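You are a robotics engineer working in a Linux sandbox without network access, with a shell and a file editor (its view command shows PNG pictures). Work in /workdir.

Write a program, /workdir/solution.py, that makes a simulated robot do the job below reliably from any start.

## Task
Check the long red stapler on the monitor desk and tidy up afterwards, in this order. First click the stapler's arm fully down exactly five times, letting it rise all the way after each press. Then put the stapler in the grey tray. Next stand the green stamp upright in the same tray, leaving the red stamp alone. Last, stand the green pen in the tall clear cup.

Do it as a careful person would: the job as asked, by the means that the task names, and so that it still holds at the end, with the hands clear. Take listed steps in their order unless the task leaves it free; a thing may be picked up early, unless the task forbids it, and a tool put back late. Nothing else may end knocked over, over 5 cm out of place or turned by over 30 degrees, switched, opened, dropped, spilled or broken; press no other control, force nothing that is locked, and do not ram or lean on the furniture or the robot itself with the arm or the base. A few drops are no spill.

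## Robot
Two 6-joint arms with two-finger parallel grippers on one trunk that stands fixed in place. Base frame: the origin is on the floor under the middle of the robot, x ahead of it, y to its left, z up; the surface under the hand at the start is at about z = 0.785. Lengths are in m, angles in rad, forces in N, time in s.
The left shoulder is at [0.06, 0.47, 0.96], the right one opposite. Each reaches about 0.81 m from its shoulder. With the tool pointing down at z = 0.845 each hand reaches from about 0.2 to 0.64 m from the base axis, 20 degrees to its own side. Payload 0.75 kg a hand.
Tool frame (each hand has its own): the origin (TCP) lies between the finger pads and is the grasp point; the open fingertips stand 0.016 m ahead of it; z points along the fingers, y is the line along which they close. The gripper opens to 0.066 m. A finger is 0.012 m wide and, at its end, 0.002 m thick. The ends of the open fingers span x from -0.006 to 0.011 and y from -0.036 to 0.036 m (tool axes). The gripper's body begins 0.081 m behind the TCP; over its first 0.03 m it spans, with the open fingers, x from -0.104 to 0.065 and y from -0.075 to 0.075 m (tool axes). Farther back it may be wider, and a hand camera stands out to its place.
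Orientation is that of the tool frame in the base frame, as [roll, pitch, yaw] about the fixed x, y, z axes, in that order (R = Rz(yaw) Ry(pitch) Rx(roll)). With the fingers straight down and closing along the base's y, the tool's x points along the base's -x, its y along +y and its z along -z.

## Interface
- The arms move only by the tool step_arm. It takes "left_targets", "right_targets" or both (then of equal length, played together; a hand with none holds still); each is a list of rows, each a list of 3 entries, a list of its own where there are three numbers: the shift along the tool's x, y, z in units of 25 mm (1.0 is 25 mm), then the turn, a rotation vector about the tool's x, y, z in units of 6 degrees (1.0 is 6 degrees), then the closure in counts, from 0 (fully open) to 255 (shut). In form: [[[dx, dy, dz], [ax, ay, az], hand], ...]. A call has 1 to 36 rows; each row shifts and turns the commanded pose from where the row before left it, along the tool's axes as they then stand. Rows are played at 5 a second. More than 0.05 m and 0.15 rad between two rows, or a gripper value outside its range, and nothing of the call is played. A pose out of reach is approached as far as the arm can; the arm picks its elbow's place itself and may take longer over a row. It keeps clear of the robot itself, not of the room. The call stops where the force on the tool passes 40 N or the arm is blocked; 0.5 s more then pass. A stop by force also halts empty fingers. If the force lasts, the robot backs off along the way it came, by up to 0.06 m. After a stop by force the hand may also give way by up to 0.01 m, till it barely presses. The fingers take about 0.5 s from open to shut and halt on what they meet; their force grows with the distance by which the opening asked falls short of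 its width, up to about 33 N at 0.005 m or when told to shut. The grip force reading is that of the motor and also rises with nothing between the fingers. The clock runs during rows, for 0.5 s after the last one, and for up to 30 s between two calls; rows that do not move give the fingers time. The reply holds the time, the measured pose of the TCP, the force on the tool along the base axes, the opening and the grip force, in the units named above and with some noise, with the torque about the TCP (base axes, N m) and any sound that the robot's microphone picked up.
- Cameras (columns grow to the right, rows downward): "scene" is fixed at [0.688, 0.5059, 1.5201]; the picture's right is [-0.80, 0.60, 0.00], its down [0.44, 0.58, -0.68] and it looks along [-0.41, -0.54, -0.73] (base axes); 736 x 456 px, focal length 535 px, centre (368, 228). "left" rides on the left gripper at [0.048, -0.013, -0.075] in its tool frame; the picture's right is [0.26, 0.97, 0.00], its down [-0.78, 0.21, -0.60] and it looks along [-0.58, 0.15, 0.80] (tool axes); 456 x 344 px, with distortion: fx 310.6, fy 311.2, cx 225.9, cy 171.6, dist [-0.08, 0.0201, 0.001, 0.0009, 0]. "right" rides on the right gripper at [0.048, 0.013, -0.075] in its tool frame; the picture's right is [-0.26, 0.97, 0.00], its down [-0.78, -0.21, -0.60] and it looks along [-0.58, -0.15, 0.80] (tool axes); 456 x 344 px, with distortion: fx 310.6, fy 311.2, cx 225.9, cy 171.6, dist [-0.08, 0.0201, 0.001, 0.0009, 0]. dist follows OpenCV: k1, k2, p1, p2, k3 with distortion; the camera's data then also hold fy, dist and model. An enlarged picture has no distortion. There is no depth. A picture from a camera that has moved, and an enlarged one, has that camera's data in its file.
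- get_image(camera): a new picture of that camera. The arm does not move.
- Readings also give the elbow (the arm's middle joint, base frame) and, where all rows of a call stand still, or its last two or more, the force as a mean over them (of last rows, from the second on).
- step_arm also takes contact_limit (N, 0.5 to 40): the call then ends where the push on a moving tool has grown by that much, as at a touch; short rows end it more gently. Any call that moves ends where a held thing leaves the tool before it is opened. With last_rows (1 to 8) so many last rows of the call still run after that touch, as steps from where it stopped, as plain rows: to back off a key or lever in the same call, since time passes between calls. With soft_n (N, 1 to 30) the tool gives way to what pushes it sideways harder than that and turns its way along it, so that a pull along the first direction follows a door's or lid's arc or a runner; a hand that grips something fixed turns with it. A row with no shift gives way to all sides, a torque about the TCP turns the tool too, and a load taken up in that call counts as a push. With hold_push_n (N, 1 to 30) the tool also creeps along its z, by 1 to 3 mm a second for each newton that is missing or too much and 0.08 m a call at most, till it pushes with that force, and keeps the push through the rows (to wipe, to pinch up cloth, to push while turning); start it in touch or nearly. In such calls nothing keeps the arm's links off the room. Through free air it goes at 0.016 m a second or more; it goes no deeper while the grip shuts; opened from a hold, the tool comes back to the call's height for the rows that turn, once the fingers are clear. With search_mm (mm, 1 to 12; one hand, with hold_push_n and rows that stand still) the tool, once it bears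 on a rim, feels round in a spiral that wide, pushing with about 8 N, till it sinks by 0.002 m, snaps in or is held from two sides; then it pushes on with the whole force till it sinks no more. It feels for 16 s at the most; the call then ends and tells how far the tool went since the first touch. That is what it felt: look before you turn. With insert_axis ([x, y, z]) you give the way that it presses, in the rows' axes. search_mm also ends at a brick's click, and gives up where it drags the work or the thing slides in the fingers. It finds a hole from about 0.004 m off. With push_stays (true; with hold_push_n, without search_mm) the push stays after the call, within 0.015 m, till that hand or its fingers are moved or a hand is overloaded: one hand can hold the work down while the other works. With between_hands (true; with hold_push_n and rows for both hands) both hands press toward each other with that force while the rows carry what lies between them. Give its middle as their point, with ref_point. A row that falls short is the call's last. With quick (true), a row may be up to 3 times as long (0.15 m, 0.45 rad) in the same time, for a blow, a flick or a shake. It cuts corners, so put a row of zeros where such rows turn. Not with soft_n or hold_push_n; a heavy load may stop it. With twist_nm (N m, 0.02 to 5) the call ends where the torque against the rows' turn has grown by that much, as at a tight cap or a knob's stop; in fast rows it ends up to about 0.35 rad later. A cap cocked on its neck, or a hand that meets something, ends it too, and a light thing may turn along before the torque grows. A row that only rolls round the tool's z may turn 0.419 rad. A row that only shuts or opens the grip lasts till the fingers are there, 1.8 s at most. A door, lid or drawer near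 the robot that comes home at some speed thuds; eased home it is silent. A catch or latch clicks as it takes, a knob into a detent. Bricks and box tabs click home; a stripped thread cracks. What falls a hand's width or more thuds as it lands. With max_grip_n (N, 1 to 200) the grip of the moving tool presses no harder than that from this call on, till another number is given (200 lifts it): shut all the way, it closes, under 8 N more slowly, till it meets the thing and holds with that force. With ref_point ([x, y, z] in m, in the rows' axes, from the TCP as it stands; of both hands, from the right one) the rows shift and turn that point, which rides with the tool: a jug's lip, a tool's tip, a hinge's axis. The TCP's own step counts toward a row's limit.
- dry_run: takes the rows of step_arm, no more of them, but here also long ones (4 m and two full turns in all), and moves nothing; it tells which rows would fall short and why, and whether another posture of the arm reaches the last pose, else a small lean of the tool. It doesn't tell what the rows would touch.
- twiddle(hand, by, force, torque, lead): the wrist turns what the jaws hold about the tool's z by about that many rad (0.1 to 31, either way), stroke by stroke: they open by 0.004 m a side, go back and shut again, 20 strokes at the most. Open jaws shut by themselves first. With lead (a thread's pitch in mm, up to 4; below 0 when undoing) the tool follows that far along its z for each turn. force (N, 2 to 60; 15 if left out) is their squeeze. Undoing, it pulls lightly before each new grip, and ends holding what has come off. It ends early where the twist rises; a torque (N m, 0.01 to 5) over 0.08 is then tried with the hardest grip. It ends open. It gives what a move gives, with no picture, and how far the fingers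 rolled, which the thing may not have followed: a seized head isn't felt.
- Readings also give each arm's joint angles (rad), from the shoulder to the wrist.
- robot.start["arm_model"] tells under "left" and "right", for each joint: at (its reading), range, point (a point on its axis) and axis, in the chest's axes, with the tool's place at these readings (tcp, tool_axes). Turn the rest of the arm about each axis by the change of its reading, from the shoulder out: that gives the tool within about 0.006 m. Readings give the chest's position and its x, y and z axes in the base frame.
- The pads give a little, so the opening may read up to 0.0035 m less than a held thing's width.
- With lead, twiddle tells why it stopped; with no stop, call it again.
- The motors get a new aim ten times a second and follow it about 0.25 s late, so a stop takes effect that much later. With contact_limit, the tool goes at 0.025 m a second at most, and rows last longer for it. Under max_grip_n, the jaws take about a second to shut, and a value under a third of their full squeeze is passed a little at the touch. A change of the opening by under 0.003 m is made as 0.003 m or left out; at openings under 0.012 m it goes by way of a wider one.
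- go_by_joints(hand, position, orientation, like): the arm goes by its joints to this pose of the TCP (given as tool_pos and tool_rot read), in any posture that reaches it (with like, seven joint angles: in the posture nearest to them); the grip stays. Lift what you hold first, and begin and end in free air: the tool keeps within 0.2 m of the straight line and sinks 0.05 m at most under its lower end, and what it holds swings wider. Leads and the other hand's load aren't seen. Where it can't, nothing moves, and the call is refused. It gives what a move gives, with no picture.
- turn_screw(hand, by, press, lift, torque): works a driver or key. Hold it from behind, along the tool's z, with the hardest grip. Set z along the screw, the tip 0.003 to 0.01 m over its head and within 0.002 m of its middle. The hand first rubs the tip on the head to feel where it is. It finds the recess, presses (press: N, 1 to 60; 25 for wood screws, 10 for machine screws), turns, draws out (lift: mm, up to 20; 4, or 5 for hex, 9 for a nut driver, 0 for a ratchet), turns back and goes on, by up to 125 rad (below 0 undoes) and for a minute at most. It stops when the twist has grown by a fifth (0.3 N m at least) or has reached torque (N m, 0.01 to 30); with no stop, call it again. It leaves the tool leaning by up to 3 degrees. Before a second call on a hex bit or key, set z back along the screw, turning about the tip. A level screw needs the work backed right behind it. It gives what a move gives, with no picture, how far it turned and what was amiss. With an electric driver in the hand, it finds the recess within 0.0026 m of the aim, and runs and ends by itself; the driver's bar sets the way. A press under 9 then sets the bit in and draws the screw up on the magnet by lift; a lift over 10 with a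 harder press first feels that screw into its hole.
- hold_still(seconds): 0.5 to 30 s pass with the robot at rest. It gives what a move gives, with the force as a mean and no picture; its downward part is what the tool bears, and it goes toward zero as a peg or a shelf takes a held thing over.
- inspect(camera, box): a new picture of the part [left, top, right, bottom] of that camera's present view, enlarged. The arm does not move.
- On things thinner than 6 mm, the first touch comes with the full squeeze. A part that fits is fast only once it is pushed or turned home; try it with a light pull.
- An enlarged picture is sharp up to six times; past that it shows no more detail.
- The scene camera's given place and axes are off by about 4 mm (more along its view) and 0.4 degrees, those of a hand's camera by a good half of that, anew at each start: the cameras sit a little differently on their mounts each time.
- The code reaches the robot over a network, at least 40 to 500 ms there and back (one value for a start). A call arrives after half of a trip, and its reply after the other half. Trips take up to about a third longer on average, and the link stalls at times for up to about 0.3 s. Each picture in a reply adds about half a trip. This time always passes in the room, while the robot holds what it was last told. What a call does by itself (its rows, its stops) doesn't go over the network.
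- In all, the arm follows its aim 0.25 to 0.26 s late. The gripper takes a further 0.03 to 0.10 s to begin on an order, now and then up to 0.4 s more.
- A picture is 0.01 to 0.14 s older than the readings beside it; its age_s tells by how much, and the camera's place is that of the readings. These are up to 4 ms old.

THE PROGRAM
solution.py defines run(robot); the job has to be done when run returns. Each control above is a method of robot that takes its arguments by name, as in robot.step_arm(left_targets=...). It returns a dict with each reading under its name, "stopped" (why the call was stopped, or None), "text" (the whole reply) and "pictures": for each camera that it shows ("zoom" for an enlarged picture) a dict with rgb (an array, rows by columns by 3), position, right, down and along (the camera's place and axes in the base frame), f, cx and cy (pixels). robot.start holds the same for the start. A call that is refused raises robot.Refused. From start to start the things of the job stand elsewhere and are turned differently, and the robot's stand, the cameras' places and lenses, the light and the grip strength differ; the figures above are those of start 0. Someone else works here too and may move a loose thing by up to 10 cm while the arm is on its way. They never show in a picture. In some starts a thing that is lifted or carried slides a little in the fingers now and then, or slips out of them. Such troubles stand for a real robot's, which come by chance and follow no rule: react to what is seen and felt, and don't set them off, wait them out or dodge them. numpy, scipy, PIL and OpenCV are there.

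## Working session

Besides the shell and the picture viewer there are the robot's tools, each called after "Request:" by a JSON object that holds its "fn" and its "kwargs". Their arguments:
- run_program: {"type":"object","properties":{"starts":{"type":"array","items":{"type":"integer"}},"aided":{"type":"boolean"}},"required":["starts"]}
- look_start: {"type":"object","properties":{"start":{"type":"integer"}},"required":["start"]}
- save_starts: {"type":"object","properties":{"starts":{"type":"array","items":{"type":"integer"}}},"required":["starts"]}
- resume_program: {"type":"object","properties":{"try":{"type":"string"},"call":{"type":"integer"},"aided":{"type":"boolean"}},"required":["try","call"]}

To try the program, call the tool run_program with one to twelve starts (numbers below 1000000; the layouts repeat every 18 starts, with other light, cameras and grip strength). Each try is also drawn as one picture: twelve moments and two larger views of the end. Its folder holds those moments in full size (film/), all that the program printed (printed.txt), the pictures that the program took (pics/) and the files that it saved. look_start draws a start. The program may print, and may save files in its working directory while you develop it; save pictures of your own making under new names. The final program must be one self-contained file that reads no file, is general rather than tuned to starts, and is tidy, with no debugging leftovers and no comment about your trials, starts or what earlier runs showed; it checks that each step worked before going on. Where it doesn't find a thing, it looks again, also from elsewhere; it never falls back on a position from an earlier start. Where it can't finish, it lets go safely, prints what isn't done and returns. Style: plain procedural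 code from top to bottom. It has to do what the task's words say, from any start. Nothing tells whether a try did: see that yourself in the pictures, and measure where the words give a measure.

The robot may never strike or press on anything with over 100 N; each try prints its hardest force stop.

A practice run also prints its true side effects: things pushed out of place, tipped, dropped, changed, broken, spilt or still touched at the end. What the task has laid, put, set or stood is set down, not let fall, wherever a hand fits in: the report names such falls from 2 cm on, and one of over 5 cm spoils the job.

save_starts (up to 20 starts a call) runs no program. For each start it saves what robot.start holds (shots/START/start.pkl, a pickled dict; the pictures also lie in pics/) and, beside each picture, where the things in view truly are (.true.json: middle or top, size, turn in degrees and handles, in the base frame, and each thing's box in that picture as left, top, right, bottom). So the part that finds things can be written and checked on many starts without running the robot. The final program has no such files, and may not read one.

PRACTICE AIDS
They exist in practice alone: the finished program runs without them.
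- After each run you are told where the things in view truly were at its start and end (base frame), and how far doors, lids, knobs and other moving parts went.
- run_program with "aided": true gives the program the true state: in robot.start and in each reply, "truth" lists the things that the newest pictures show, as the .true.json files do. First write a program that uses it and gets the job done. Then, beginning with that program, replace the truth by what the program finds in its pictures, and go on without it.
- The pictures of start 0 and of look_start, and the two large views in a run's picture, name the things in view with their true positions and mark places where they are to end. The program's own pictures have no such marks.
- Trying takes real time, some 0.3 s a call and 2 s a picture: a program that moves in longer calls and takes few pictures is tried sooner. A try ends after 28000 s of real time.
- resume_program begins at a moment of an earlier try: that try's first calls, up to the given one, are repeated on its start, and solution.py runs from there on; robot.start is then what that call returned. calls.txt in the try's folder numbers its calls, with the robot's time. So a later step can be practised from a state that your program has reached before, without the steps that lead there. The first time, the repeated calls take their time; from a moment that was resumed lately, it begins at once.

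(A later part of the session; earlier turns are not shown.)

```bash
cd /workdir && ls runs/023_start133 && head -c 2500 runs/023_start133/calls.txt; echo; sed -n 36,125p runs/023_start133/calls.txt | cut -c1-200; ls runs/023_start133/pics | head -20; ls runs/023_start133/pics | wc -l
```

```text
calls.txt
film
film.png
pics
printed.txt
solution.py
1 0.1 s inspect
2 0.4 s inspect
3 0.6 s inspect
4 1.7 s inspect
5 2.6 s inspect
6 4.1 s inspect
7 4.8 s inspect
8 5.7 s inspect
9 6.5 s inspect
10 10.6 s step_arm
11 14.5 s step_arm
12 16.1 s step_arm
13 16.3 s inspect
14 20.5 s step_arm
15 20.7 s inspect
16 27.8 s step_arm
17 27.9 s inspect
18 32.1 s step_arm
19 32.3 s inspect
20 34.1 s step_arm
21 34.2 s inspect
22 38.5 s step_arm
23 38.6 s inspect
24 45.8 s step_arm
25 45.9 s inspect
26 50.2 s step_arm
27 50.3 s inspect
28 50.6 s inspect
29 50.9 s inspect
30 51.1 s inspect
31 51.4 s inspect
32 51.7 s inspect
33 52.0 s inspect
34 52.2 s inspect
35 52.5 s inspect
36 52.8 s inspect
37 53.1 s inspect
38 53.4 s inspect
39 53.6 s inspect
40 53.9 s inspect
41 54.2 s inspect
42 56.7 s step_arm
43 61.4 s step_arm
44 61.6 s inspect
45 61.8 s inspect
46 63.4 s step_arm
47 66.1 s step_arm
48 66.2 s inspect
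49 68.0 s step_arm
50 70.0 s step_arm
51 71.3 s step_arm
52 73.5 s step_arm
53 75.2 s step_arm
54 76.6 s step_arm
55 76.7 s inspect
56 78.5 s step_arm
57 80.5 s step_arm
58 81.8 s step_arm
59 84.0 s step_arm
60 84.1 s inspect
61 85.9 s step_arm
62 88.0 s step_arm
63 89.2 s step_arm
64 91.5 s step_arm
65 91.6 s inspect
66 93.4 s step_arm
67 95.4 s step_arm
68 96.6 s step_arm
69 98.9 s step_arm
70 99.0 s inspect
71 100.8 s step_arm
72 102.8 s step_arm
73 104.1 s step_arm
74 106.3 s step_arm
75 106.4 s inspect
76 108.4 s step_arm
77 113.2 s step_arm
78 114.6 s step_arm
79 114.8 s inspect
80 115.0 s inspect
81 115.4 s inspect
82 118.3 s step_arm
83 119.3 s step_arm
84 125.3 s step_arm
85 125.4 s inspect
86 125.7 s inspect
87 128.1 s step_arm
88 129.3 s step_arm
89 130.6 s step_arm
90 131.8 s step_arm
91 131.9 s inspect
92 133.9 s step_arm
93 135.2 s step_arm
94 136.4 s step_arm
95 137.6 s step_arm
96 138.9 s step_arm
97 139.9 s step_arm
98 142.1 s step_arm
99 144.2 s step_arm
100 144.3 s inspect
101 144.5 s inspect
102 144.8 s inspect
103 147.1 s step_arm
104 147.2 s inspect
105 151.7 s step_arm
106 159.1 s step_arm
107 159.2 s inspect
108 159.5 s inspect
109 159.8 s inspect
110 160.0 s inspect
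111 161.5 s step_arm
112 162.7 s step_arm
113 163.9 s step_arm
114 165.4 s step_arm
115 168.0 s step_arm
116 169.2 s step_arm
117 170.4 s step_arm
118 171.7 s step_arm
119 171.8 s inspect
120 172.1 s inspect
121 172.3 s inspect
122 172.5 s inspect
123 174.3 s step_arm
124 175.6 s step_arm
125 176.8 s step_arm
126 178.0 s step_arm
127 179.7 s step_arm
128 180.9 s step_arm
129 182.1 s step_arm
130 183.3 s step_arm
131 185.4 s st
36 52.8 s inspect
37 53.1 s inspect
38 53.4 s inspect
39 53.6 s inspect
40 53.9 s inspect
41 54.2 s inspect
42 56.7 s step_arm
43 61.4 s step_arm
44 61.6 s inspect
45 61.8 s inspect
46 63.4 s step_arm
47 66.1 s step_arm
48 66.2 s inspect
49 68.0 s step_arm
50 70.0 s step_arm
51 71.3 s step_arm
52 73.5 s step_arm
53 75.2 s step_arm
54 76.6 s step_arm
55 76.7 s inspect
56 78.5 s step_arm
57 80.5 s step_arm
58 81.8 s step_arm
59 84.0 s step_arm
60 84.1 s inspect
61 85.9 s step_arm
62 88.0 s step_arm
63 89.2 s step_arm
64 91.5 s step_arm
65 91.6 s inspect
66 93.4 s step_arm
67 95.4 s step_arm
68 96.6 s step_arm
69 98.9 s step_arm
70 99.0 s inspect
71 100.8 s step_arm
72 102.8 s step_arm
73 104.1 s step_arm
74 106.3 s step_arm
75 106.4 s inspect
76 108.4 s step_arm
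77 113.2 s step_arm
78 114.6 s step_arm
79 114.8 s inspect
80 115.0 s inspect
81 115.4 s inspect
82 118.3 s step_arm
83 119.3 s step_arm
84 125.3 s step_arm
85 125.4 s inspect
86 125.7 s inspect
87 128.1 s step_arm
88 129.3 s step_arm
89 130.6 s step_arm
90 131.8 s step_arm
91 131.9 s inspect
92 133.9 s step_arm
93 135.2 s step_arm
94 136.4 s step_arm
95 137.6 s step_arm
96 138.9 s step_arm
97 139.9 s step_arm
98 142.1 s step_arm
99 144.2 s step_arm
100 144.3 s inspect
101 144.5 s inspect
102 144.8 s inspect
103 147.1 s step_arm
104 147.2 s inspect
105 151.7 s step_arm
106 159.1 s step_arm
107 159.2 s inspect
108 159.5 s inspect
109 159.8 s inspect
110 160.0 s inspect
111 161.5 s step_arm
112 162.7 s step_arm
113 163.9 s step_arm
114 165.4 s step_arm
115 168.0 s step_arm
116 169.2 s step_arm
117 170.4 s step_arm
118 171.7 s step_arm
119 171.8 s inspect
120 172.1 s inspect
121 172.3 s inspect
122 172.5 s inspect
123 174.3 s step_arm
124 175.6 s step_arm
125 176.8 s step_arm
000_left.json
000_left.png
000_right.json
000_right.png
000_scene.json
000_scene.png
001_zoom.json
001_zoom.png
002_zoom.json
002_zoom.png
003_zoom.json
003_zoom.png
004_zoom.json
004_zoom.png
005_zoom.json
005_zoom.png
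006_zoom.json
006_zoom.png
007_zoom.json
007_zoom.png
350
```

View /workdir/runs/023_start133/film.png

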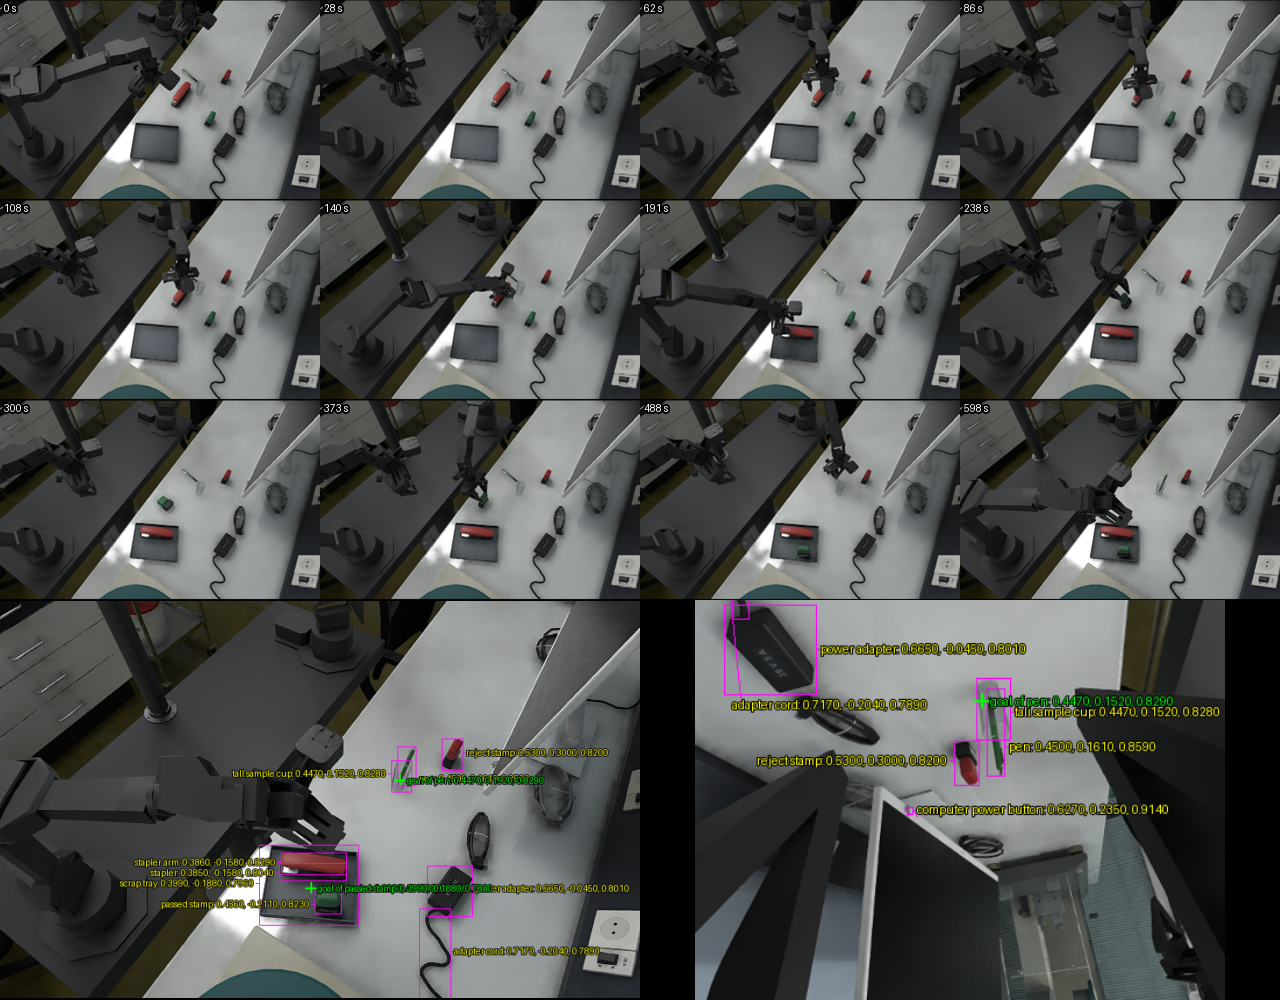

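```bash
cd /workdir && for s in 125 126 127 128 129 130 131 132 133 134 135 136; do echo -n "$s: "; awk 'NR>=36 && NR<=135 {printf "%s", ($4=="inspect"?".":($4=="step_arm"?"S":"?"))}' runs/023_start$s/calls.txt; echo; done; grep -v 'inspect$\|step_arm$' runs/023_start133/calls.txt | head; cat dev/log.py | head -80
```

```text
125: ......SS..SSS.SSSSSS.SSSS.SSSS.SSSS.SSSS.SSS...SSS..SSSS.SSSSSSSSS...SSSS...S...SSSSS...SSSS...SSSSS
126: ......SS..SS.SSSSSSS.SSSSSS.SSSSSS.SSSSSSSS.SSSSSSS.SSS...SSS..SSSS.SSSSSSSSS...S.SSS....SSSSSSSS...
127: ......SS..SSSS.SSSSSSS.SSSSS.SSSS.SSSS.SSSSSSS.SSS...SS..SSSS.SSSSSSSSS...SSS...SSSSSSSS...SSSSSSSSS
128: ......SS..SSS.SSSSSSS.SSSSSSS.SSSSSSSS.SSSSS.SSSS.SSS...SS..SSSS.SSSSSSS...S.SSS....SSSSS....SSSSSSS
129: .......SS..SS.SSSSSS.SSSS.SSSS.SSSS.SSSSSS.SSS...SS..SSSS.SSSSSSSSS...S.SS....SSSSS....SSSSSSSSSSS..
130: ........SS..SSSS.SSSSSSS.SSSSS.SSSS.SSSS.SSSS.SSS...SSSS..SS.SSSSSSSSS...S.SSS....SSSS....SSSSSSSSSS
131: .......SS..SS.SSSSS.SSSSSS.SSSS.SSSS.SSSS.SSS...SSS..SSSS.SSSSSSSSS...S.SSS....SSSSSSS....SSSSSSSSSS
132: ........SS..SS.SSSSSS.SSSS.SSSSSS.SSSS.SSSS.SSS...SS..SSSS.SSSSSSS...S.SSS....SSSSSS....SSSSSSSSSS..
133: ......SS..SS.SSSSSS.SSSS.SSSS.SSSS.SSSS.SSS...SSS..SSSS.SSSSSSSS...S.SS....SSSSSSSS....SSSSSSSSSSSSS
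134: .......SS..SS...SSSS...S...........SS..SS.SSSSSS.SSSSSSSS.SSSSSS.SSSSS.SSSS.SSS...SSS..SSSS.SSSSSSSS
135: .......SS..SS...SSSS...S...........SS..SS.SSSSS.SSSS.SSSS.SSSS.SSSS.SSS...SS..SSS.SSSSSSS...S..SS...
136: .......SS..SS.SSSSSS.SSSS.SSSSSS.SSSSS.SSSS.SSS...SS..SSSS.SSSSSSSS...S.SSS....SSSSS....SSSSSSSSS...

# ---- dev logger
import time as _t
np.set_printoptions(precision=1,suppress=True,linewidth=250)
_L={'n':0,'g':{},'truth':[],'calls':0}
def L(*a):
    with open('log.txt','a') as f:print('%6.1f c%d'%(now['reply']['clock'],_L['calls']),*a,file=f)
def _wrap(name,after=None,before=None):
    f=globals()[name]
    def g(*a,**k):
        if before:before(*a,**k)
        try:r=f(*a,**k)
        except RuntimeError as e:
            if not getattr(e,'seen',0):e.seen=1;L('!!',name,e)
            raise
        if after:after(r,*a,**k)
        return r
    globals()[name]=g
def _fit(r,v,n):_L['g'].update(r[2])
_wrap('fit',_fit)
def _rel(n):
    tp=true_poses(_L['truth']);ref=[m for m in ('red stamp','tray','cup') if m in tp and m in where]
    if n not in tp or not ref:return ''
    off=np.mean([where[m][:3,3]-tp[m][:3,3] for m in ref],0);return str((where[n][:2,3]-tp[n][:2,3]-off[:2])*1e3)
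def _meas(r,v):
    _L['n']+=1;g=r;r={n:verdict(n,g[n]) for n in g}
    L(' see v%03d'%_L['n'],v['camera'],'f%.0f'%v['f'],' '.join('%s%s%.0f/%.0f'%(n[:3],{True:'+',False:'-',None:'?'}[r[n]],g[n]['met']*100,g[n]['seen']*100) for n in r if g[n]['seen']))
    im=draw(v);cv2.imwrite('v%03d.jpg'%_L['n'],(255*(im[:,:,::-1]/255.)**.7).astype(np.uint8),[1,85])
_S=[]
def _snap(v):
    _S.append(dict(n=_L['n']+1,pic=v.get('pic'),view={k:x for k,x in v.items() if k not in('rgb','maps','hidden')},hidden=cv2.imencode('.png',v['hidden'])[1],where={k:x.copy() for k,x in where.items()},mean=now['mean'].copy(),cov=now['cov'].copy(),arms={h:dict(a) for h,a in arms.items()},reply={k:x for k,x in now['reply'].items() if k not in('pictures','truth','text','arm_model')},env={k:now.get(k) for k in('furniture','desk edge','scene eye','clicks')}))
_wrap('measure',_meas,_snap)
def _tv(r,*a,**k):
    if r:r['pic']=_L.get('pics')
_wrap('take_view',_tv)
def _reach(r,h,tool,*a,**k):
    m=twist_between(true_tool(h),tool);L(' reach',h[0],tool[:3,3]*1e3,'miss',m[:3]*1e3,'%.1fdeg'%(length(m[3:])/DEG),'F',np.array(now['reply'][h+'_wrist_force']),'w%.1f'%(opening(h)*1e3))
_wrap('reach',_reach)
def _trav(r,h,tool):
    m=twist_between(true_tool(h),tool);L(' travel',h[0],tool[:3,3]*1e3,'miss',m[:3]*1e3,'%.1fdeg'%(length(m[3:])/DEG),'q',true_joints(h),'w%.1f'%(opening(h)*1e3))
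_wrap('travel',_trav)
def _play(r,h,aims):
    if now.get('pressing'):L('   z %.1f'%(true_tool(h)[2,3]*1e3),true_tool(h)[:2,3]*1e3,'aim-read %.1f'%((arms[h]['aim'][2,3]-read_tool(h)[2,3])*1e3),np.array(now['reply'][h+'_wrist_force']))
_wrap('play',_play)
_wrap('press',lambda r,h,t:(now.update(pressing=0),L('click',now['clicks'])),lambda h,t:(now.update(pressing=1),L('press',h,'touch z %.1f'%(t[2,3]*1e3))))
_wrap('set_fingers',lambda r,h,w,stages=1:stages>1 and L(' fingers',h[0],w,'->%.1f'%(opening(h)*1e3),now['reply'][h+'_grasp_force']))
_wrap('search',lambda r,v,n,fallen=False:L(' search',v['camera'],n,fallen,r,where[n][:3,3]*1e3 if r else ''))
_wrap('plan_grasp',lambda r,n,k:L('PLAN',n,r[0],'tilt %.0f turn %.0f'%(-np.arcsin(r[1][2,0])/DEG,np.arctan2(-r[1][0,1],r[1][1,1])/DEG),r[1][:3,3]*1e3,'RELAY'*r[3]))
_G={}
def _lookb(n,*a,**k):_G['p']=where[n].copy()
def _look(r,n,*a,**k):
    d=twist_between(_G['p'],where[n]);L(' look',n,r,'moved',d[:3]*1e3,d[3:]/DEG,'at',where[n][:3,3]*1e3,'err',_rel(n) if not holder(n) else 'held')
_wrap('look',_look,_lookb)
_wrap('measure_grip',lambda r,n,v:L(' look',n,True,'moved',*[x for x in twist_between(_G['g'],arms[holder(n)]['grip']).reshape(2,3)*[[1e3],[57.3]]],'TCP in thing',np.linalg.inv(arms[holder(n)]['grip'])[:3,3]*1e3,'held'),lambda n,v:_G.update(g=arms[holder(n)]['grip']))
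for _n in ['survey','click_stapler','tidy','pick_up','set_down','back_off','find']:
    _wrap(_n,None,lambda *a,_n=_n,**k:L('==',_n,*a[:1]))
_run=run
class _R:
    def __init__(s,r):s.r=r;s.start=r.start;s.Refused=r.Refused
    def __getattr__(s,n):
        def f(**k):
            _L['calls']+=1;r=getattr(s.r,n)(**k)
            if n=='inspect':_L['pics']=_L.get('pics',0)+1
            if r.get('truth'):_L['truth']=r['truth']+_L['truth'][:40]
            if r.get('stopped') or 'sound' in r['text']:L('TEXT',r.get('stopped'),[l for l in r['text'].split('\n') if not l.startswith(('left_','right_','chest','clock','right joints','left joints'))])
            return r
        return f
def true_poses(things):
    out={}
    for n,N in TN.items():
        for t in things[::-1]:
            if t['name']==N and 'centre' in t: out[n]=pose_of([*t['centre'][:2],DESK])
    return out
def run(robot):
    t=_t.process_time()
    try:_run(_R(robot))
    finally:
        import pickle;pickle.dump(_S,open('snaps.pkl','wb'))
    L('END cpu %.0f'%(_t.process_time()-t),{h:now['mean'][SLOT[h,'zeros']]/DEG for h in SIDE})
```

View /workdir/runs/023_start134/film.png

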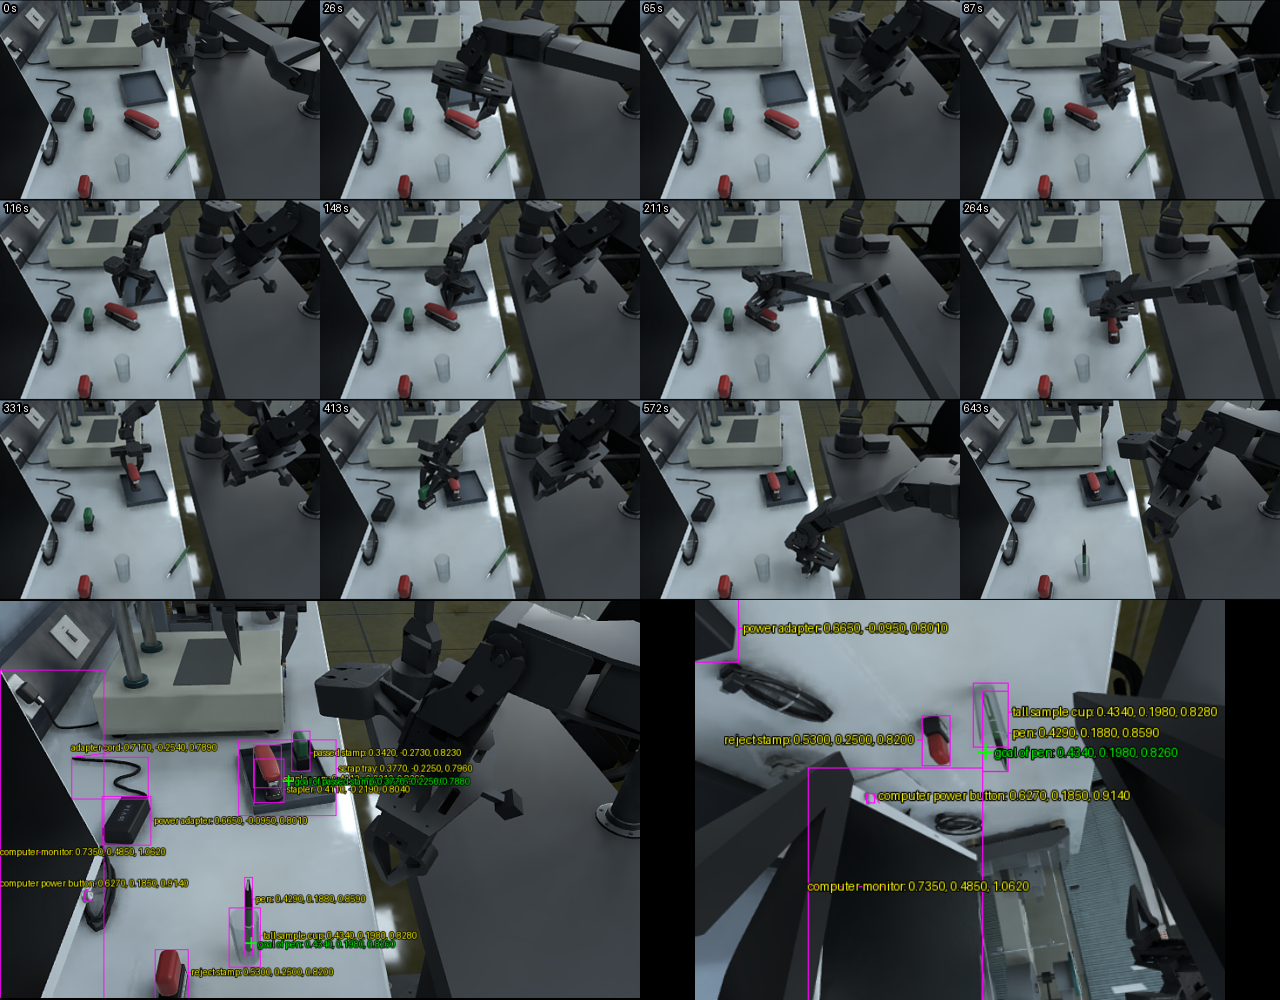

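View /workdir/runs/023_start135/film.png

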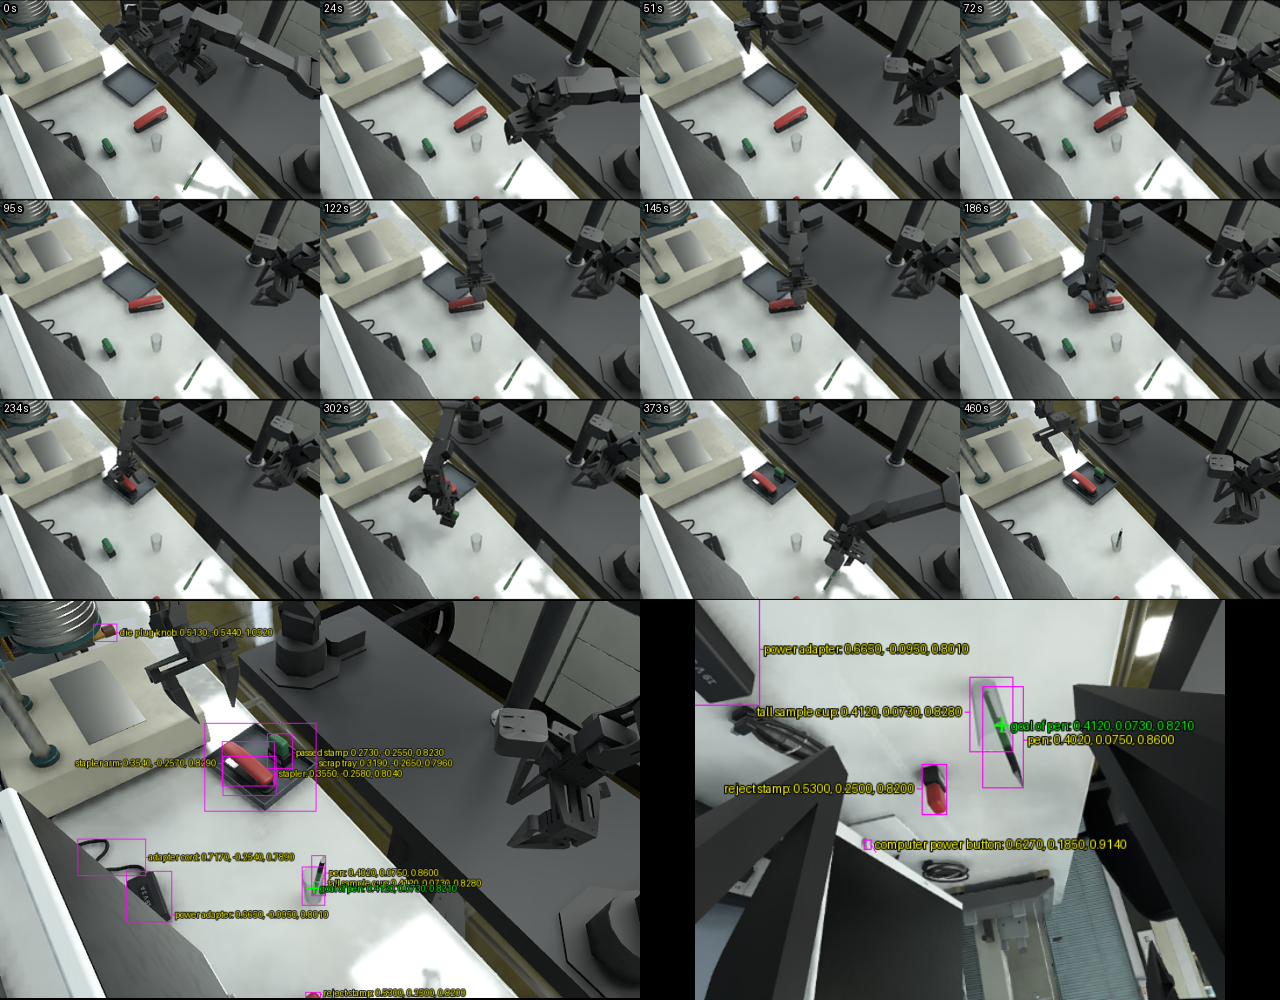

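```bash
cd /workdir && awk 'BEGIN{n=0} {if($4=="inspect")n++; if($2>205 && $2<330) printf "%s:%s:%s ", $1,$2,($4=="inspect"?"p" n:"S")}' runs/023_start133/calls.txt; echo; cat dev/sheet.py; ls runs/023_start133/film; ls runs/023_start133/pics | tail -4
```

```text
143:209.1:S 144:209.2:p63 145:209.4:p64 146:211.8:S 147:211.9:p65 148:214.0:S 149:215.2:S 150:216.5:S 151:217.9:S 152:219.1:S 153:220.2:S 154:221.2:S 155:223.4:S 156:225.3:S 157:225.4:p66 158:225.6:p67 159:225.8:p68 160:228.2:S 161:234.0:S 162:234.1:p69 163:234.3:p70 164:234.6:p71 165:237.8:S 166:239.0:S 167:240.2:S 168:241.5:S 169:243.5:S 170:245.3:S 171:247.2:S 172:249.0:S 173:249.1:p72 174:249.3:p73 175:249.6:p74 176:253.3:S 177:255.2:S 178:257.0:S 179:258.8:S 180:261.1:S 181:263.3:S 182:265.5:S 183:267.8:S 184:268.7:S 185:270.8:S 186:273.8:S 187:280.3:S 188:280.4:p75 189:280.7:p76 190:281.0:p77 191:281.2:p78 192:283.0:S 193:284.4:S 194:284.5:p79 195:284.8:p80 196:285.0:p81 197:285.3:p82 198:285.6:p83 199:285.8:p84 200:286.2:p85 201:286.7:p86 202:287.3:p87 203:288.5:p88 204:288.8:p89 205:289.1:p90 206:289.3:p91 207:289.5:p92 208:299.9:S 209:305.8:S 210:305.9:p93 211:306.1:p94 212:308.7:S 213:309.9:S 214:311.2:S 215:312.4:S 216:312.5:p95 217:314.7:S 218:315.9:S 219:317.1:S 220:318.4:S 221:319.6:S 222:320.8:S 223:321.9:S 224:324.1:S 225:324.2:p96 226:324.4:p97 227:324.6:p98 228:329.4:S 
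import sys,glob,numpy as np,cv2
# sheet.py out cols width files...
out,cols,w=sys.argv[1],int(sys.argv[2]),int(sys.argv[3])
ims=[]
for f in sys.argv[4:]:
    a=cv2.imread(f); a=cv2.resize(a,(w,int(round(a.shape[0]*w/a.shape[1]))),interpolation=cv2.INTER_AREA if w<a.shape[1] else cv2.INTER_CUBIC)
    cv2.putText(a,f.split('/')[-1][:-4],(3,12),0,0.4,(0,255,255),1); ims.append(a)
h=max(a.shape[0] for a in ims); rows=-(-len(ims)//cols)
S=np.zeros((rows*h,cols*w,3),np.uint8)
for i,a in enumerate(ims): S[i//cols*h:i//cols*h+a.shape[0],i%cols*w:(i%cols+1)*w]=a
cv2.imwrite(out,S)
00_0s.png
01_28s.png
02_62s.png
03_86s.png
04_108s.png
05_140s.png
06_191s.png
07_238s.png
08_300s.png
09_373s.png
10_488s.png
11_598s.png
453_zoom.json
453_zoom.png
454_zoom.json
454_zoom.png
```

```bash
cd /workdir && ls runs/023_start133/pics/*.png | sed -n '68,86p'; cat > solution.py <<'EOF'
import cv2
def run(robot):
    print(robot.start["text"])
    for camera, box in (("scene", [280, 160, 480, 284]), ("right", [0, 0, 456, 344]), ("left", [0, 0, 456, 344])):
        r = robot.inspect(camera=camera, box=box)
        cv2.imwrite(f"probe_{camera}.png", r["pictures"]["zoom"]["rgb"][:, :, ::-1])
EOF
```

```text
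runs/023_start133/pics/174_zoom.png
runs/023_start133/pics/185_zoom.png
runs/023_start133/pics/187_zoom.png
runs/023_start133/pics/188_zoom.png
runs/023_start133/pics/191_zoom.png
runs/023_start133/pics/192_zoom.png
runs/023_start133/pics/193_zoom.png
runs/023_start133/pics/203_zoom.png
runs/023_start133/pics/204_zoom.png
runs/023_start133/pics/205_zoom.png
runs/023_start133/pics/220_zoom.png
runs/023_start133/pics/221_zoom.png
runs/023_start133/pics/222_zoom.png
runs/023_start133/pics/223_zoom.png
runs/023_start133/pics/227_zoom.png
runs/023_start133/pics/228_zoom.png
runs/023_start133/pics/229_zoom.png
runs/023_start133/pics/230_zoom.png
runs/023_start133/pics/231_zoom.png
```

Request:
{"fn": "resume_program", "kwargs": {"try": "023_start133", "call": 184}}

```text
start 133: the program ran to its end; ended at 269 s after 3 calls; force stops 1, the hardest at 40 N; side effects: stamp passed tipped; picture: runs/024_start133/film.png
truly, at the start (base frame, m): stapler arm middle [0.379, 0.089, 0.826], turned to -0.0 degrees (shut 0.0, open 9.0); stapler middle [0.379, 0.088, 0.801], turned 89.0 degrees; scrap tray top [0.399, -0.188, 0.788], turned 27.0 degrees; passed stamp middle [0.56, 0.03, 0.82], turned -90.0 degrees; pen middle [0.36, 0.227, 0.79], turned -18.0 degrees; tall sample cup middle [0.447, 0.152, 0.828], turned 103.0 degrees; scrap tray middle [0.399, -0.188, 0.796], turned 27.0 degrees; computer power button middle [0.627, 0.235, 0.914], slid to -0.0 (shut 0.0, open 0.004); reject stamp middle [0.53, 0.3, 0.82], turned -90.0 degrees; power adapter middle [0.665, -0.045, 0.801], turned -98.0 degrees
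truly, at the end (base frame, m): stapler arm middle [0.386, -0.158, 0.829], turned to -0.0 degrees (shut 0.0, open 9.0); stapler middle [0.385, -0.158, 0.804], turned 27.0 degrees; scrap tray top [0.399, -0.188, 0.788], turned 27.0 degrees; passed stamp middle [0.333, 0.004, 0.799], turned -101.0 degrees; pen middle [0.36, 0.227, 0.79], turned -18.0 degrees; tall sample cup middle [0.447, 0.152, 0.828], turned 103.0 degrees; scrap tray middle [0.399, -0.188, 0.796], turned 27.0 degrees; power adapter middle [0.665, -0.045, 0.801], turned -98.0 degrees; reject stamp middle [0.53, 0.3, 0.82], turned -90.0 degrees; tied cable bundle middle [0.676, 0.116, 0.799], turned -78.0 degrees; computer power button middle [0.627, 0.235, 0.914], slid to -0.0 (shut 0.0, open 0.004); adapter cord middle [0.717, -0.204, 0.789]
truly, parts that move: stapler arm turns from 0 (shut) to 9 (open) degrees: -0 at the start, -0 to 9 on the way, -0 at the end; computer power button slides from 0 (shut) to 4 (open) mm: -0 at the start, -0 to -0 on the way, -0 at the end; right desk outlet switch turns from 0 (shut) to 24 (open) degrees: 24 at the start, 24 to 24 on the way, 24 at the end
clock: 268.7
left_tool_pos: [0.3297, 0.0017, 0.8254]
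left_tool_rot: [3.135, 0.85, 3.133]
left_wrist_force: [2.0, -8.5, -5.2]
left_mean force: [-2.37, -3.48, 22.15]
left_torque: [0.03, 0.07, 0.22]
left_gripper_width: 0.0528
left_grasp_force: 0.0
left_joint angles: [1.321, 0.742, 0.0, 1.489, -1.059, 0.988, 1.972]
left_elbow: [0.121, 0.231, 1.141]
right_tool_pos: [0.1939, -0.2378, 1.1233]
right_tool_rot: [3.116, 0.379, -2.098]
right_wrist_force: [-1.2, -0.9, -3.8]
right_mean force: [-0.83, -1.25, -0.84]
right_torque: [0.32, -0.2, -0.03]
right_gripper_width: 0.0659
right_grasp_force: 0.1
right_joint angles: [1.021, -0.527, 0.0, 1.897, 0.035, 1.395, -0.028]
right_elbow: [0.0081, -0.555, 1.249]
left joints allow a turn about the tool's z of: [2.618, -1.047]
chest position: [0.0001, -0.0, 0.9599]
chest axes: [[1.0, 0.0, 0.0], [0.0, 1.0, 0.0], [0.0, 0.0, 1.0]]
stops so far: 1, the hardest at 40 N
stopped in row 2 (left hand): the force on the tool passed its limit at 40 N (the readings are from after the stop); the commanded pose is now the measured one
```

```bash
cd /workdir && cp dev/solution_023.py /tmp/sol.py; P=runs/023_start133/pics; python3 dev/sheet.py /tmp/s133.png 3 420 $P/157_zoom.png $P/158_zoom.png $P/159_zoom.png $P/162_zoom.png $P/163_zoom.png $P/164_zoom.png $P/173_zoom.png $P/174_zoom.png $P/175_zoom.png runs/024_start133/probe_scene.png runs/024_start133/probe_right.png runs/024_start133/probe_left.png 2>&1 | tail -2; ls $P | grep -c zoom.png; ls $P/1[5-8]*png
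```

```text
                                                 ^^^^^^^
AttributeError: 'NoneType' object has no attribute 'shape'
172
runs/023_start133/pics/163_zoom.png
runs/023_start133/pics/164_zoom.png
runs/023_start133/pics/165_zoom.png
runs/023_start133/pics/166_zoom.png
runs/023_start133/pics/167_zoom.png
runs/023_start133/pics/171_zoom.png
runs/023_start133/pics/172_zoom.png
runs/023_start133/pics/174_zoom.png
runs/023_start133/pics/185_zoom.png
runs/023_start133/pics/187_zoom.png
runs/023_start133/pics/188_zoom.png
```

```bash
cd /workdir && cat src/3_motion.py
```

```text
# ---------------------------------------------------------------- clearance

def obstacles(hand, skip):
    things = [(where[name], corners) for name in where if name not in skip for corners in BLOCKS[name]]
    return things + arm_blocks(OTHER[hand]) + [(np.eye(4), corners) for corners in now["furniture"]]


def gaps_between(parts, blocks):
    """For each posture and block: the room that (poses, points, margin) parts have beyond their margins."""
    points = np.concatenate([placed(poses, spots) for poses, spots, _ in parts], 1)
    margins = np.concatenate([np.full(len(spots), margin) for _, spots, margin in parts])
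    return np.transpose([(gap_to(corners, (points - pose[:3, 3]) @ pose[:3, :3]) - margins).min(1)
                         for pose, corners in blocks])


def room(hand, joints, width, load=None, grip=None, skip=None, sway=1):
    """For each posture: the room of the arm and of its load to each obstacle, and of the hand to the forearm.

    The load's room is divided by `sway`.
    """
    upper, fore, tool = true_links(hand, joints)
    blocks = obstacles(hand, (load, skip))
    parts = [(tool, skin(corners, 3 * margin), margin)
             for part, margin in zip(FINGER, (3 * MM, 6 * MM, 8 * MM)) for corners in both_fingers(part, width)]
    parts += [(tool, skin(corners, 0.025), 12 * MM) for corners in PALM]
    parts += [(link, skin(LINK, 0.04), 20 * MM) for link in (upper, fore)]
    gaps = gaps_between(parts, blocks)
    if load:
        parts = [(tool @ grip, skin(corners, 0.014), 2 * MM) for corners in BLOCKS[load]]
        gaps = np.c_[gaps, gaps_between(parts, blocks) / sway]
    palm = np.concatenate([skin(corners, 0.025) for corners in PALM[:3]])
    return np.c_[gaps, gap_to(LINK, placed(np.linalg.inv(fore) @ tool, palm)).min(1) - 10 * MM]


def strain(hand, joints):
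    """How awkward postures are; infinite beyond the joints' ranges."""
    read = joints - joint_error(hand)
    spare = np.minimum(read - LOWEST, HIGHEST - read)
    awkward = np.exp(-np.maximum(spare, 0) / [0.1, 0.1, 0.25, 0.2, 0.2, 0.2]) @ [1, 1, 4, 1, 1, 1]
    awkward += 0.05 * (read[..., 3] ** 2 + read[..., 5] ** 2) + 50 * np.maximum(STRETCHED - 0.03 - read[..., 2], 0)
    return np.where((spare >= 0).all(-1), awkward, np.inf)


def choose(hand, sweeps, costs, width, count=1, **load):
    """The cheapest sweeps of tool poses that are within reach and clear, as (cost, index) pairs.

    After repeated trouble the choice is varied, so as not to fail in the same way again.
    """
    joints = joints_for(hand, sweeps)
    jumps = np.abs(np.diff(joints, axis=1)).max((1, 2), initial=0) > 1
    costs = np.where(jumps, np.inf, costs + strain(hand, joints).max(1))
    costs += now["whim"] * now["dice"].random(len(costs))
    order, good = np.argsort(costs)[:min(np.isfinite(costs).sum(), 300)], []
    for first in range(0, len(order), 15):
        batch = order[first:first + 15]
        if len(good) >= count and costs[batch[0]] > sorted(good)[count - 1][0] - 0.3:
            break
        gaps = room(hand, joints[batch].reshape(-1, 6), width, **load).reshape(len(batch), sweeps.shape[1], -1)
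        for index, gap in zip(batch, gaps.min(1)):
            if gap.min() >= 0:
                good.append((costs[index] + np.exp(-gap[gap > 0] / (6 * MM)).sum(), index))
    return sorted(good)[:count]


# ---------------------------------------------------------------- moving an arm

# How far each joint trails its command, moving down its range and up it; refined after each move.
FIRST_LAGS = np.array([[-0.07, -1.1, -0.45, 0, -0.2, -0.15], [0.05, 0.55, 0.3, 0, 0.2, 0.15]]) * DEG
BRISK, GENTLE, SLOW = 1.0, 0.6, 0.25
LIFTS = (0, 0.025, 0.05, 0.09, 0.14, 0.2)


def joint_lag(hand):
    return solve_joints(hand, arms[hand]["aim"]) - solve_joints(hand, read_tool(hand))


def play(hand, aims):
    """Command these tool poses row by row; raises where the arm is stopped or loses its load."""
    arm, rows = arms[hand], []
    closure = round(255 * (1 - arm["width"] / OPEN))
    for aim in aims:
        twist = twist_between(arm["aim"], aim)
        count = int(max(length(twist[:3]) / 0.045, length(twist[3:]) / 0.14)) + 1
        for _ in range(count):
            shift, turn = twist.reshape(2, 3) @ arm["aim"][:3, :3] / count
            rows.append([(shift / 0.025).tolist(), (turn / (6 * DEG)).tolist(), closure])
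            arm["aim"] = nudged(arm["aim"], twist / count)
    before = true_joints(hand)
    for first in range(0, len(rows), 36):
        now["reply"] = now["robot"].step_arm(**{hand + "_targets": rows[first:first + 36]})
        if now["reply"]["stopped"]:
            arm["aim"] = read_tool(hand)
            break
    # The joints' play is only known near the posture in which it was seen.
    kept, slot = np.exp(-length(true_joints(hand) - before) / 0.5), SLOT[hand, "play"]
    now["mean"][slot] *= kept
    now["cov"][slot, :] *= kept
    now["cov"][:, slot] *= kept
    loosen((hand, "play"), CAMERA_DOUBT["play"] * np.sqrt(1 - kept ** 2))
    name = arm["holds"]
    if name and opening(hand) < 0.5 * arm["held width"]:
        arm["holds"] = None
        del where[name]
        raise RuntimeError(f"the {name} slipped out of the fingers")
    if name:
        believe(name, true_tool(hand) @ arm["grip"], IN_HAND, true_tool(hand))
    if now["reply"]["stopped"]:
        raise RuntimeError(f"the {hand} arm was stopped: {now['reply']['stopped']}")


def follow(hand, path, pace):
    """Move along a path of joint angles, easing in and out and leading each joint by its lag."""
    tools = link_poses(hand, path)[2]
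    turns = Rotation.from_matrix(tools[1:, :3, :3] @ np.swapaxes(tools[:-1, :3, :3], 1, 2)).magnitude()
    steps = np.max([length(np.diff(tools[:, :3, 3], axis=0)) / 0.03, turns / 0.12,
                    np.abs(np.diff(path, axis=0)).max(1) / 0.12], axis=0)
    marks = np.r_[0, np.cumsum(steps / pace + 1e-9)]
    bounds = np.linspace(0, marks[-1], int(marks[-1] / 22) + 2)
    lags = arms[hand]["lags"]
    for start, end in zip(bounds, bounds[1:]):
        share = np.linspace(0, 1, int(1.5 * (end - start)) + 3)[1:]
        times = start + (end - start) * share ** 2 * (3 - 2 * share)
        joints = np.transpose([np.interp(times, marks, column) for column in path.T])
        lag, commands = joint_lag(hand), []
        for last, target in zip(np.r_[[true_joints(hand)], joints], joints):
            lag = np.clip(lag + 25 * (target - last), *lags)
            commands.append(target - joint_error(hand) + lag)
        play(hand, link_poses(hand, np.array(commands + commands[-1:]))[2])
        lags[:] = np.where(lags == lag, joint_lag(hand), lags)
        lags[:] = np.sort(np.clip(lags, FIRST_LAGS - DEG, FIRST_LAGS + DEG), axis=0)


def straight(hand, first, last):
    """Joint angles that take the tool straight from one posture to another."""
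    start, end = true_links(hand, np.array([first, last]))[2]
    twist = twist_between(start, end)
    count = int(max(length(twist[:3]) / 0.012, length(twist[3:]) / 0.06)) + 2
    return joints_for(hand, np.array([nudged(start, twist * share) for share in np.linspace(0, 1, count)]))


def possible(path, first):
    """Whether a path is smooth and keeps to the joints' ranges, or at least to those it starts from."""
    within_range = (path > np.minimum(LOWEST, first) - 0.08) & (path < np.maximum(HIGHEST, first) + 0.08)
    return within_range.all() and np.abs(np.diff(path, axis=0)).max() < 0.35


def reach(hand, tool, pace=SLOW, tolerance=1 * MM):
    """Move the tool straight to a pose nearby, and correct what it falls short."""
    for _ in range(4):
        path = straight(hand, true_joints(hand), joints_for(hand, tool))
        if not possible(path, path[0]):
            raise RuntimeError(f"the {hand} hand can't reach that far")
        follow(hand, path, pace)
        miss = twist_between(true_tool(hand), tool)
        if length(miss[:3]) < tolerance and length(miss[3:]) < 12 * tolerance:
            break


def raised(hand, joints, lift):
    """A posture with the tool higher up, drawn toward the shoulder where need be; or None."""
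    tool = true_links(hand, joints)[2]
    inward = (shoulder(hand) - tool[:3, 3]) * [1, 1, 0]
    for pull in (0, 0.5, 1):
        higher = joints_for(hand, shifted(tool, lift * (UP + pull * inward / length(inward))))
        if lift == 0 or (np.isfinite(strain(hand, higher)) and higher[2] > min(joints[2], STRETCHED) - 0.05):
            return higher
    return None


def drawn_in(hand, joints, lift):
    """Two paths that bend a nearly straight arm: up from the shoulder, then down from the elbow.

    Turning against each other there, the two joints' friction would read as a force that stops the arm.
    """
    bend = STRETCHED + 0.12 - joints[2]
    swing = bend / 2 + 0.02 + lift / (UPPER_ARM + FOREARM)
    corners = np.tile(joints, (3, 1))
    corners[1:, 1:3] += [[-swing, -0.01], [0.01 - swing, bend]]
    tool, paths = true_links(hand, joints)[2], []
    for start, end in zip(corners, corners[1:]):
        tools = true_links(hand, np.linspace(start, end, 16))[2]
        tools[:, :3, 3] += HAND * (tool[:3, 2] - tools[:, :3, 2])
        tools[:, :3, :3] = tool[:3, :3]
        paths.append(np.clip(joints_for(hand, tools), np.minimum(LOWEST, joints), np.maximum(HIGHEST, joints)))
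    return paths


def route(hand, first, last, margin, detours=0):
    """The lowest clear way between two postures, as paths up, across and down; or None.

    A load gets a wider margin, as it may swing in the fingers. Where no plain way is clear, so
    many detours over random postures are tried.
    """
    body = {"width": opening(hand), "load": arms[hand]["holds"], "grip": arms[hand]["grip"], "sway": 1.6}
    needed = np.minimum(room(hand, np.array([first, last]), **body).min(0) - 2 * MM, margin)

    def checked(*paths):
        fine = all(possible(path, first) and (room(hand, path, **body) >= needed).all() for path in paths)
        return list(paths) if fine else None

    def leg(a, b, by_joints=False):
        if a is None or b is None:
            return None
        path = np.linspace(a, b, int(np.abs(b - a).max() / 0.03) + 2) if by_joints else straight(hand, a, b)
        return checked(path) if path[:, 2].min() > min(a[2], b[2], STRETCHED) - 0.05 else None

    ups = {lift: checked(*drawn_in(hand, first, lift)) if first[2] < STRETCHED < last[2]
           else leg(first, raised(hand, first, lift)) for lift in LIFTS}
    downs = {lift: leg(raised(hand, last, lift), last) for lift in LIFTS}
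    ways = [(np.hypot(up, down) + 0.06 * by_joints, up, down, by_joints) for up in LIFTS for down in LIFTS
            for by_joints in (False, True) if ups[up] and downs[down]]
    for _, up, down, by_joints in sorted(ways):
        across = leg(ups[up][-1][-1], downs[down][0][0], by_joints)
        if across:
            return ups[up] + across + downs[down]
    for share in np.linspace(0, 1, detours):
        up = ups[now["dice"].choice(LIFTS)] or [first[None]]
        down = downs[now["dice"].choice(LIFTS)] or [last[None]]
        a, b = up[-1][-1], down[0][0]
        via = a + (b - a) * now["dice"].random(6) + now["dice"].normal(0, 0.1 + 0.3 * share, 6)
        across = checked(np.linspace(a, via, 40), np.linspace(via, b, 40))
        if across:
            return up + across + down
    return None


def travel(hand, tool):
    """Move the tool to a pose, around whatever is in the way."""
    first, last = true_joints(hand), joints_for(hand, tool)
    if np.abs(last - first).max() < 0.02:
        return
    paths = (route(hand, first, last, 15 * MM) or route(hand, first, last, 8 * MM)
             or route(hand, first, last, 2 * MM, detours=150))
    if not paths:
        raise RuntimeError(f"the {hand} arm has no clear way")
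    for path in paths:
        if np.ptp(path, axis=0).max() > 0.005:
            follow(hand, path, GENTLE if arms[hand]["holds"] else BRISK)


def set_fingers(hand, width, stages=1):
    """Open or shut the fingers to a width; in several stages this is gentler."""
    arm = arms[hand]
    if width != arm["width"]:
        for stage in np.linspace(min(opening(hand), OPEN), width, stages + 1)[1:]:
            arm["width"] = stage
            play(hand, [arm["aim"]] * 2)
```

```bash
cd /workdir && F=$(ls runs/023_start133/pics/*_zoom.png | sed -n '66,74p'); echo $F; python3 dev/sheet.py /tmp/s133.png 3 420 $F runs/024_start133/probe_scene.png runs/024_start133/probe_right.png runs/024_start133/probe_left.png
```

```text
runs/023_start133/pics/185_zoom.png runs/023_start133/pics/187_zoom.png runs/023_start133/pics/188_zoom.png runs/023_start133/pics/191_zoom.png runs/023_start133/pics/192_zoom.png runs/023_start133/pics/193_zoom.png runs/023_start133/pics/203_zoom.png runs/023_start133/pics/204_zoom.png runs/023_start133/pics/205_zoom.png
```

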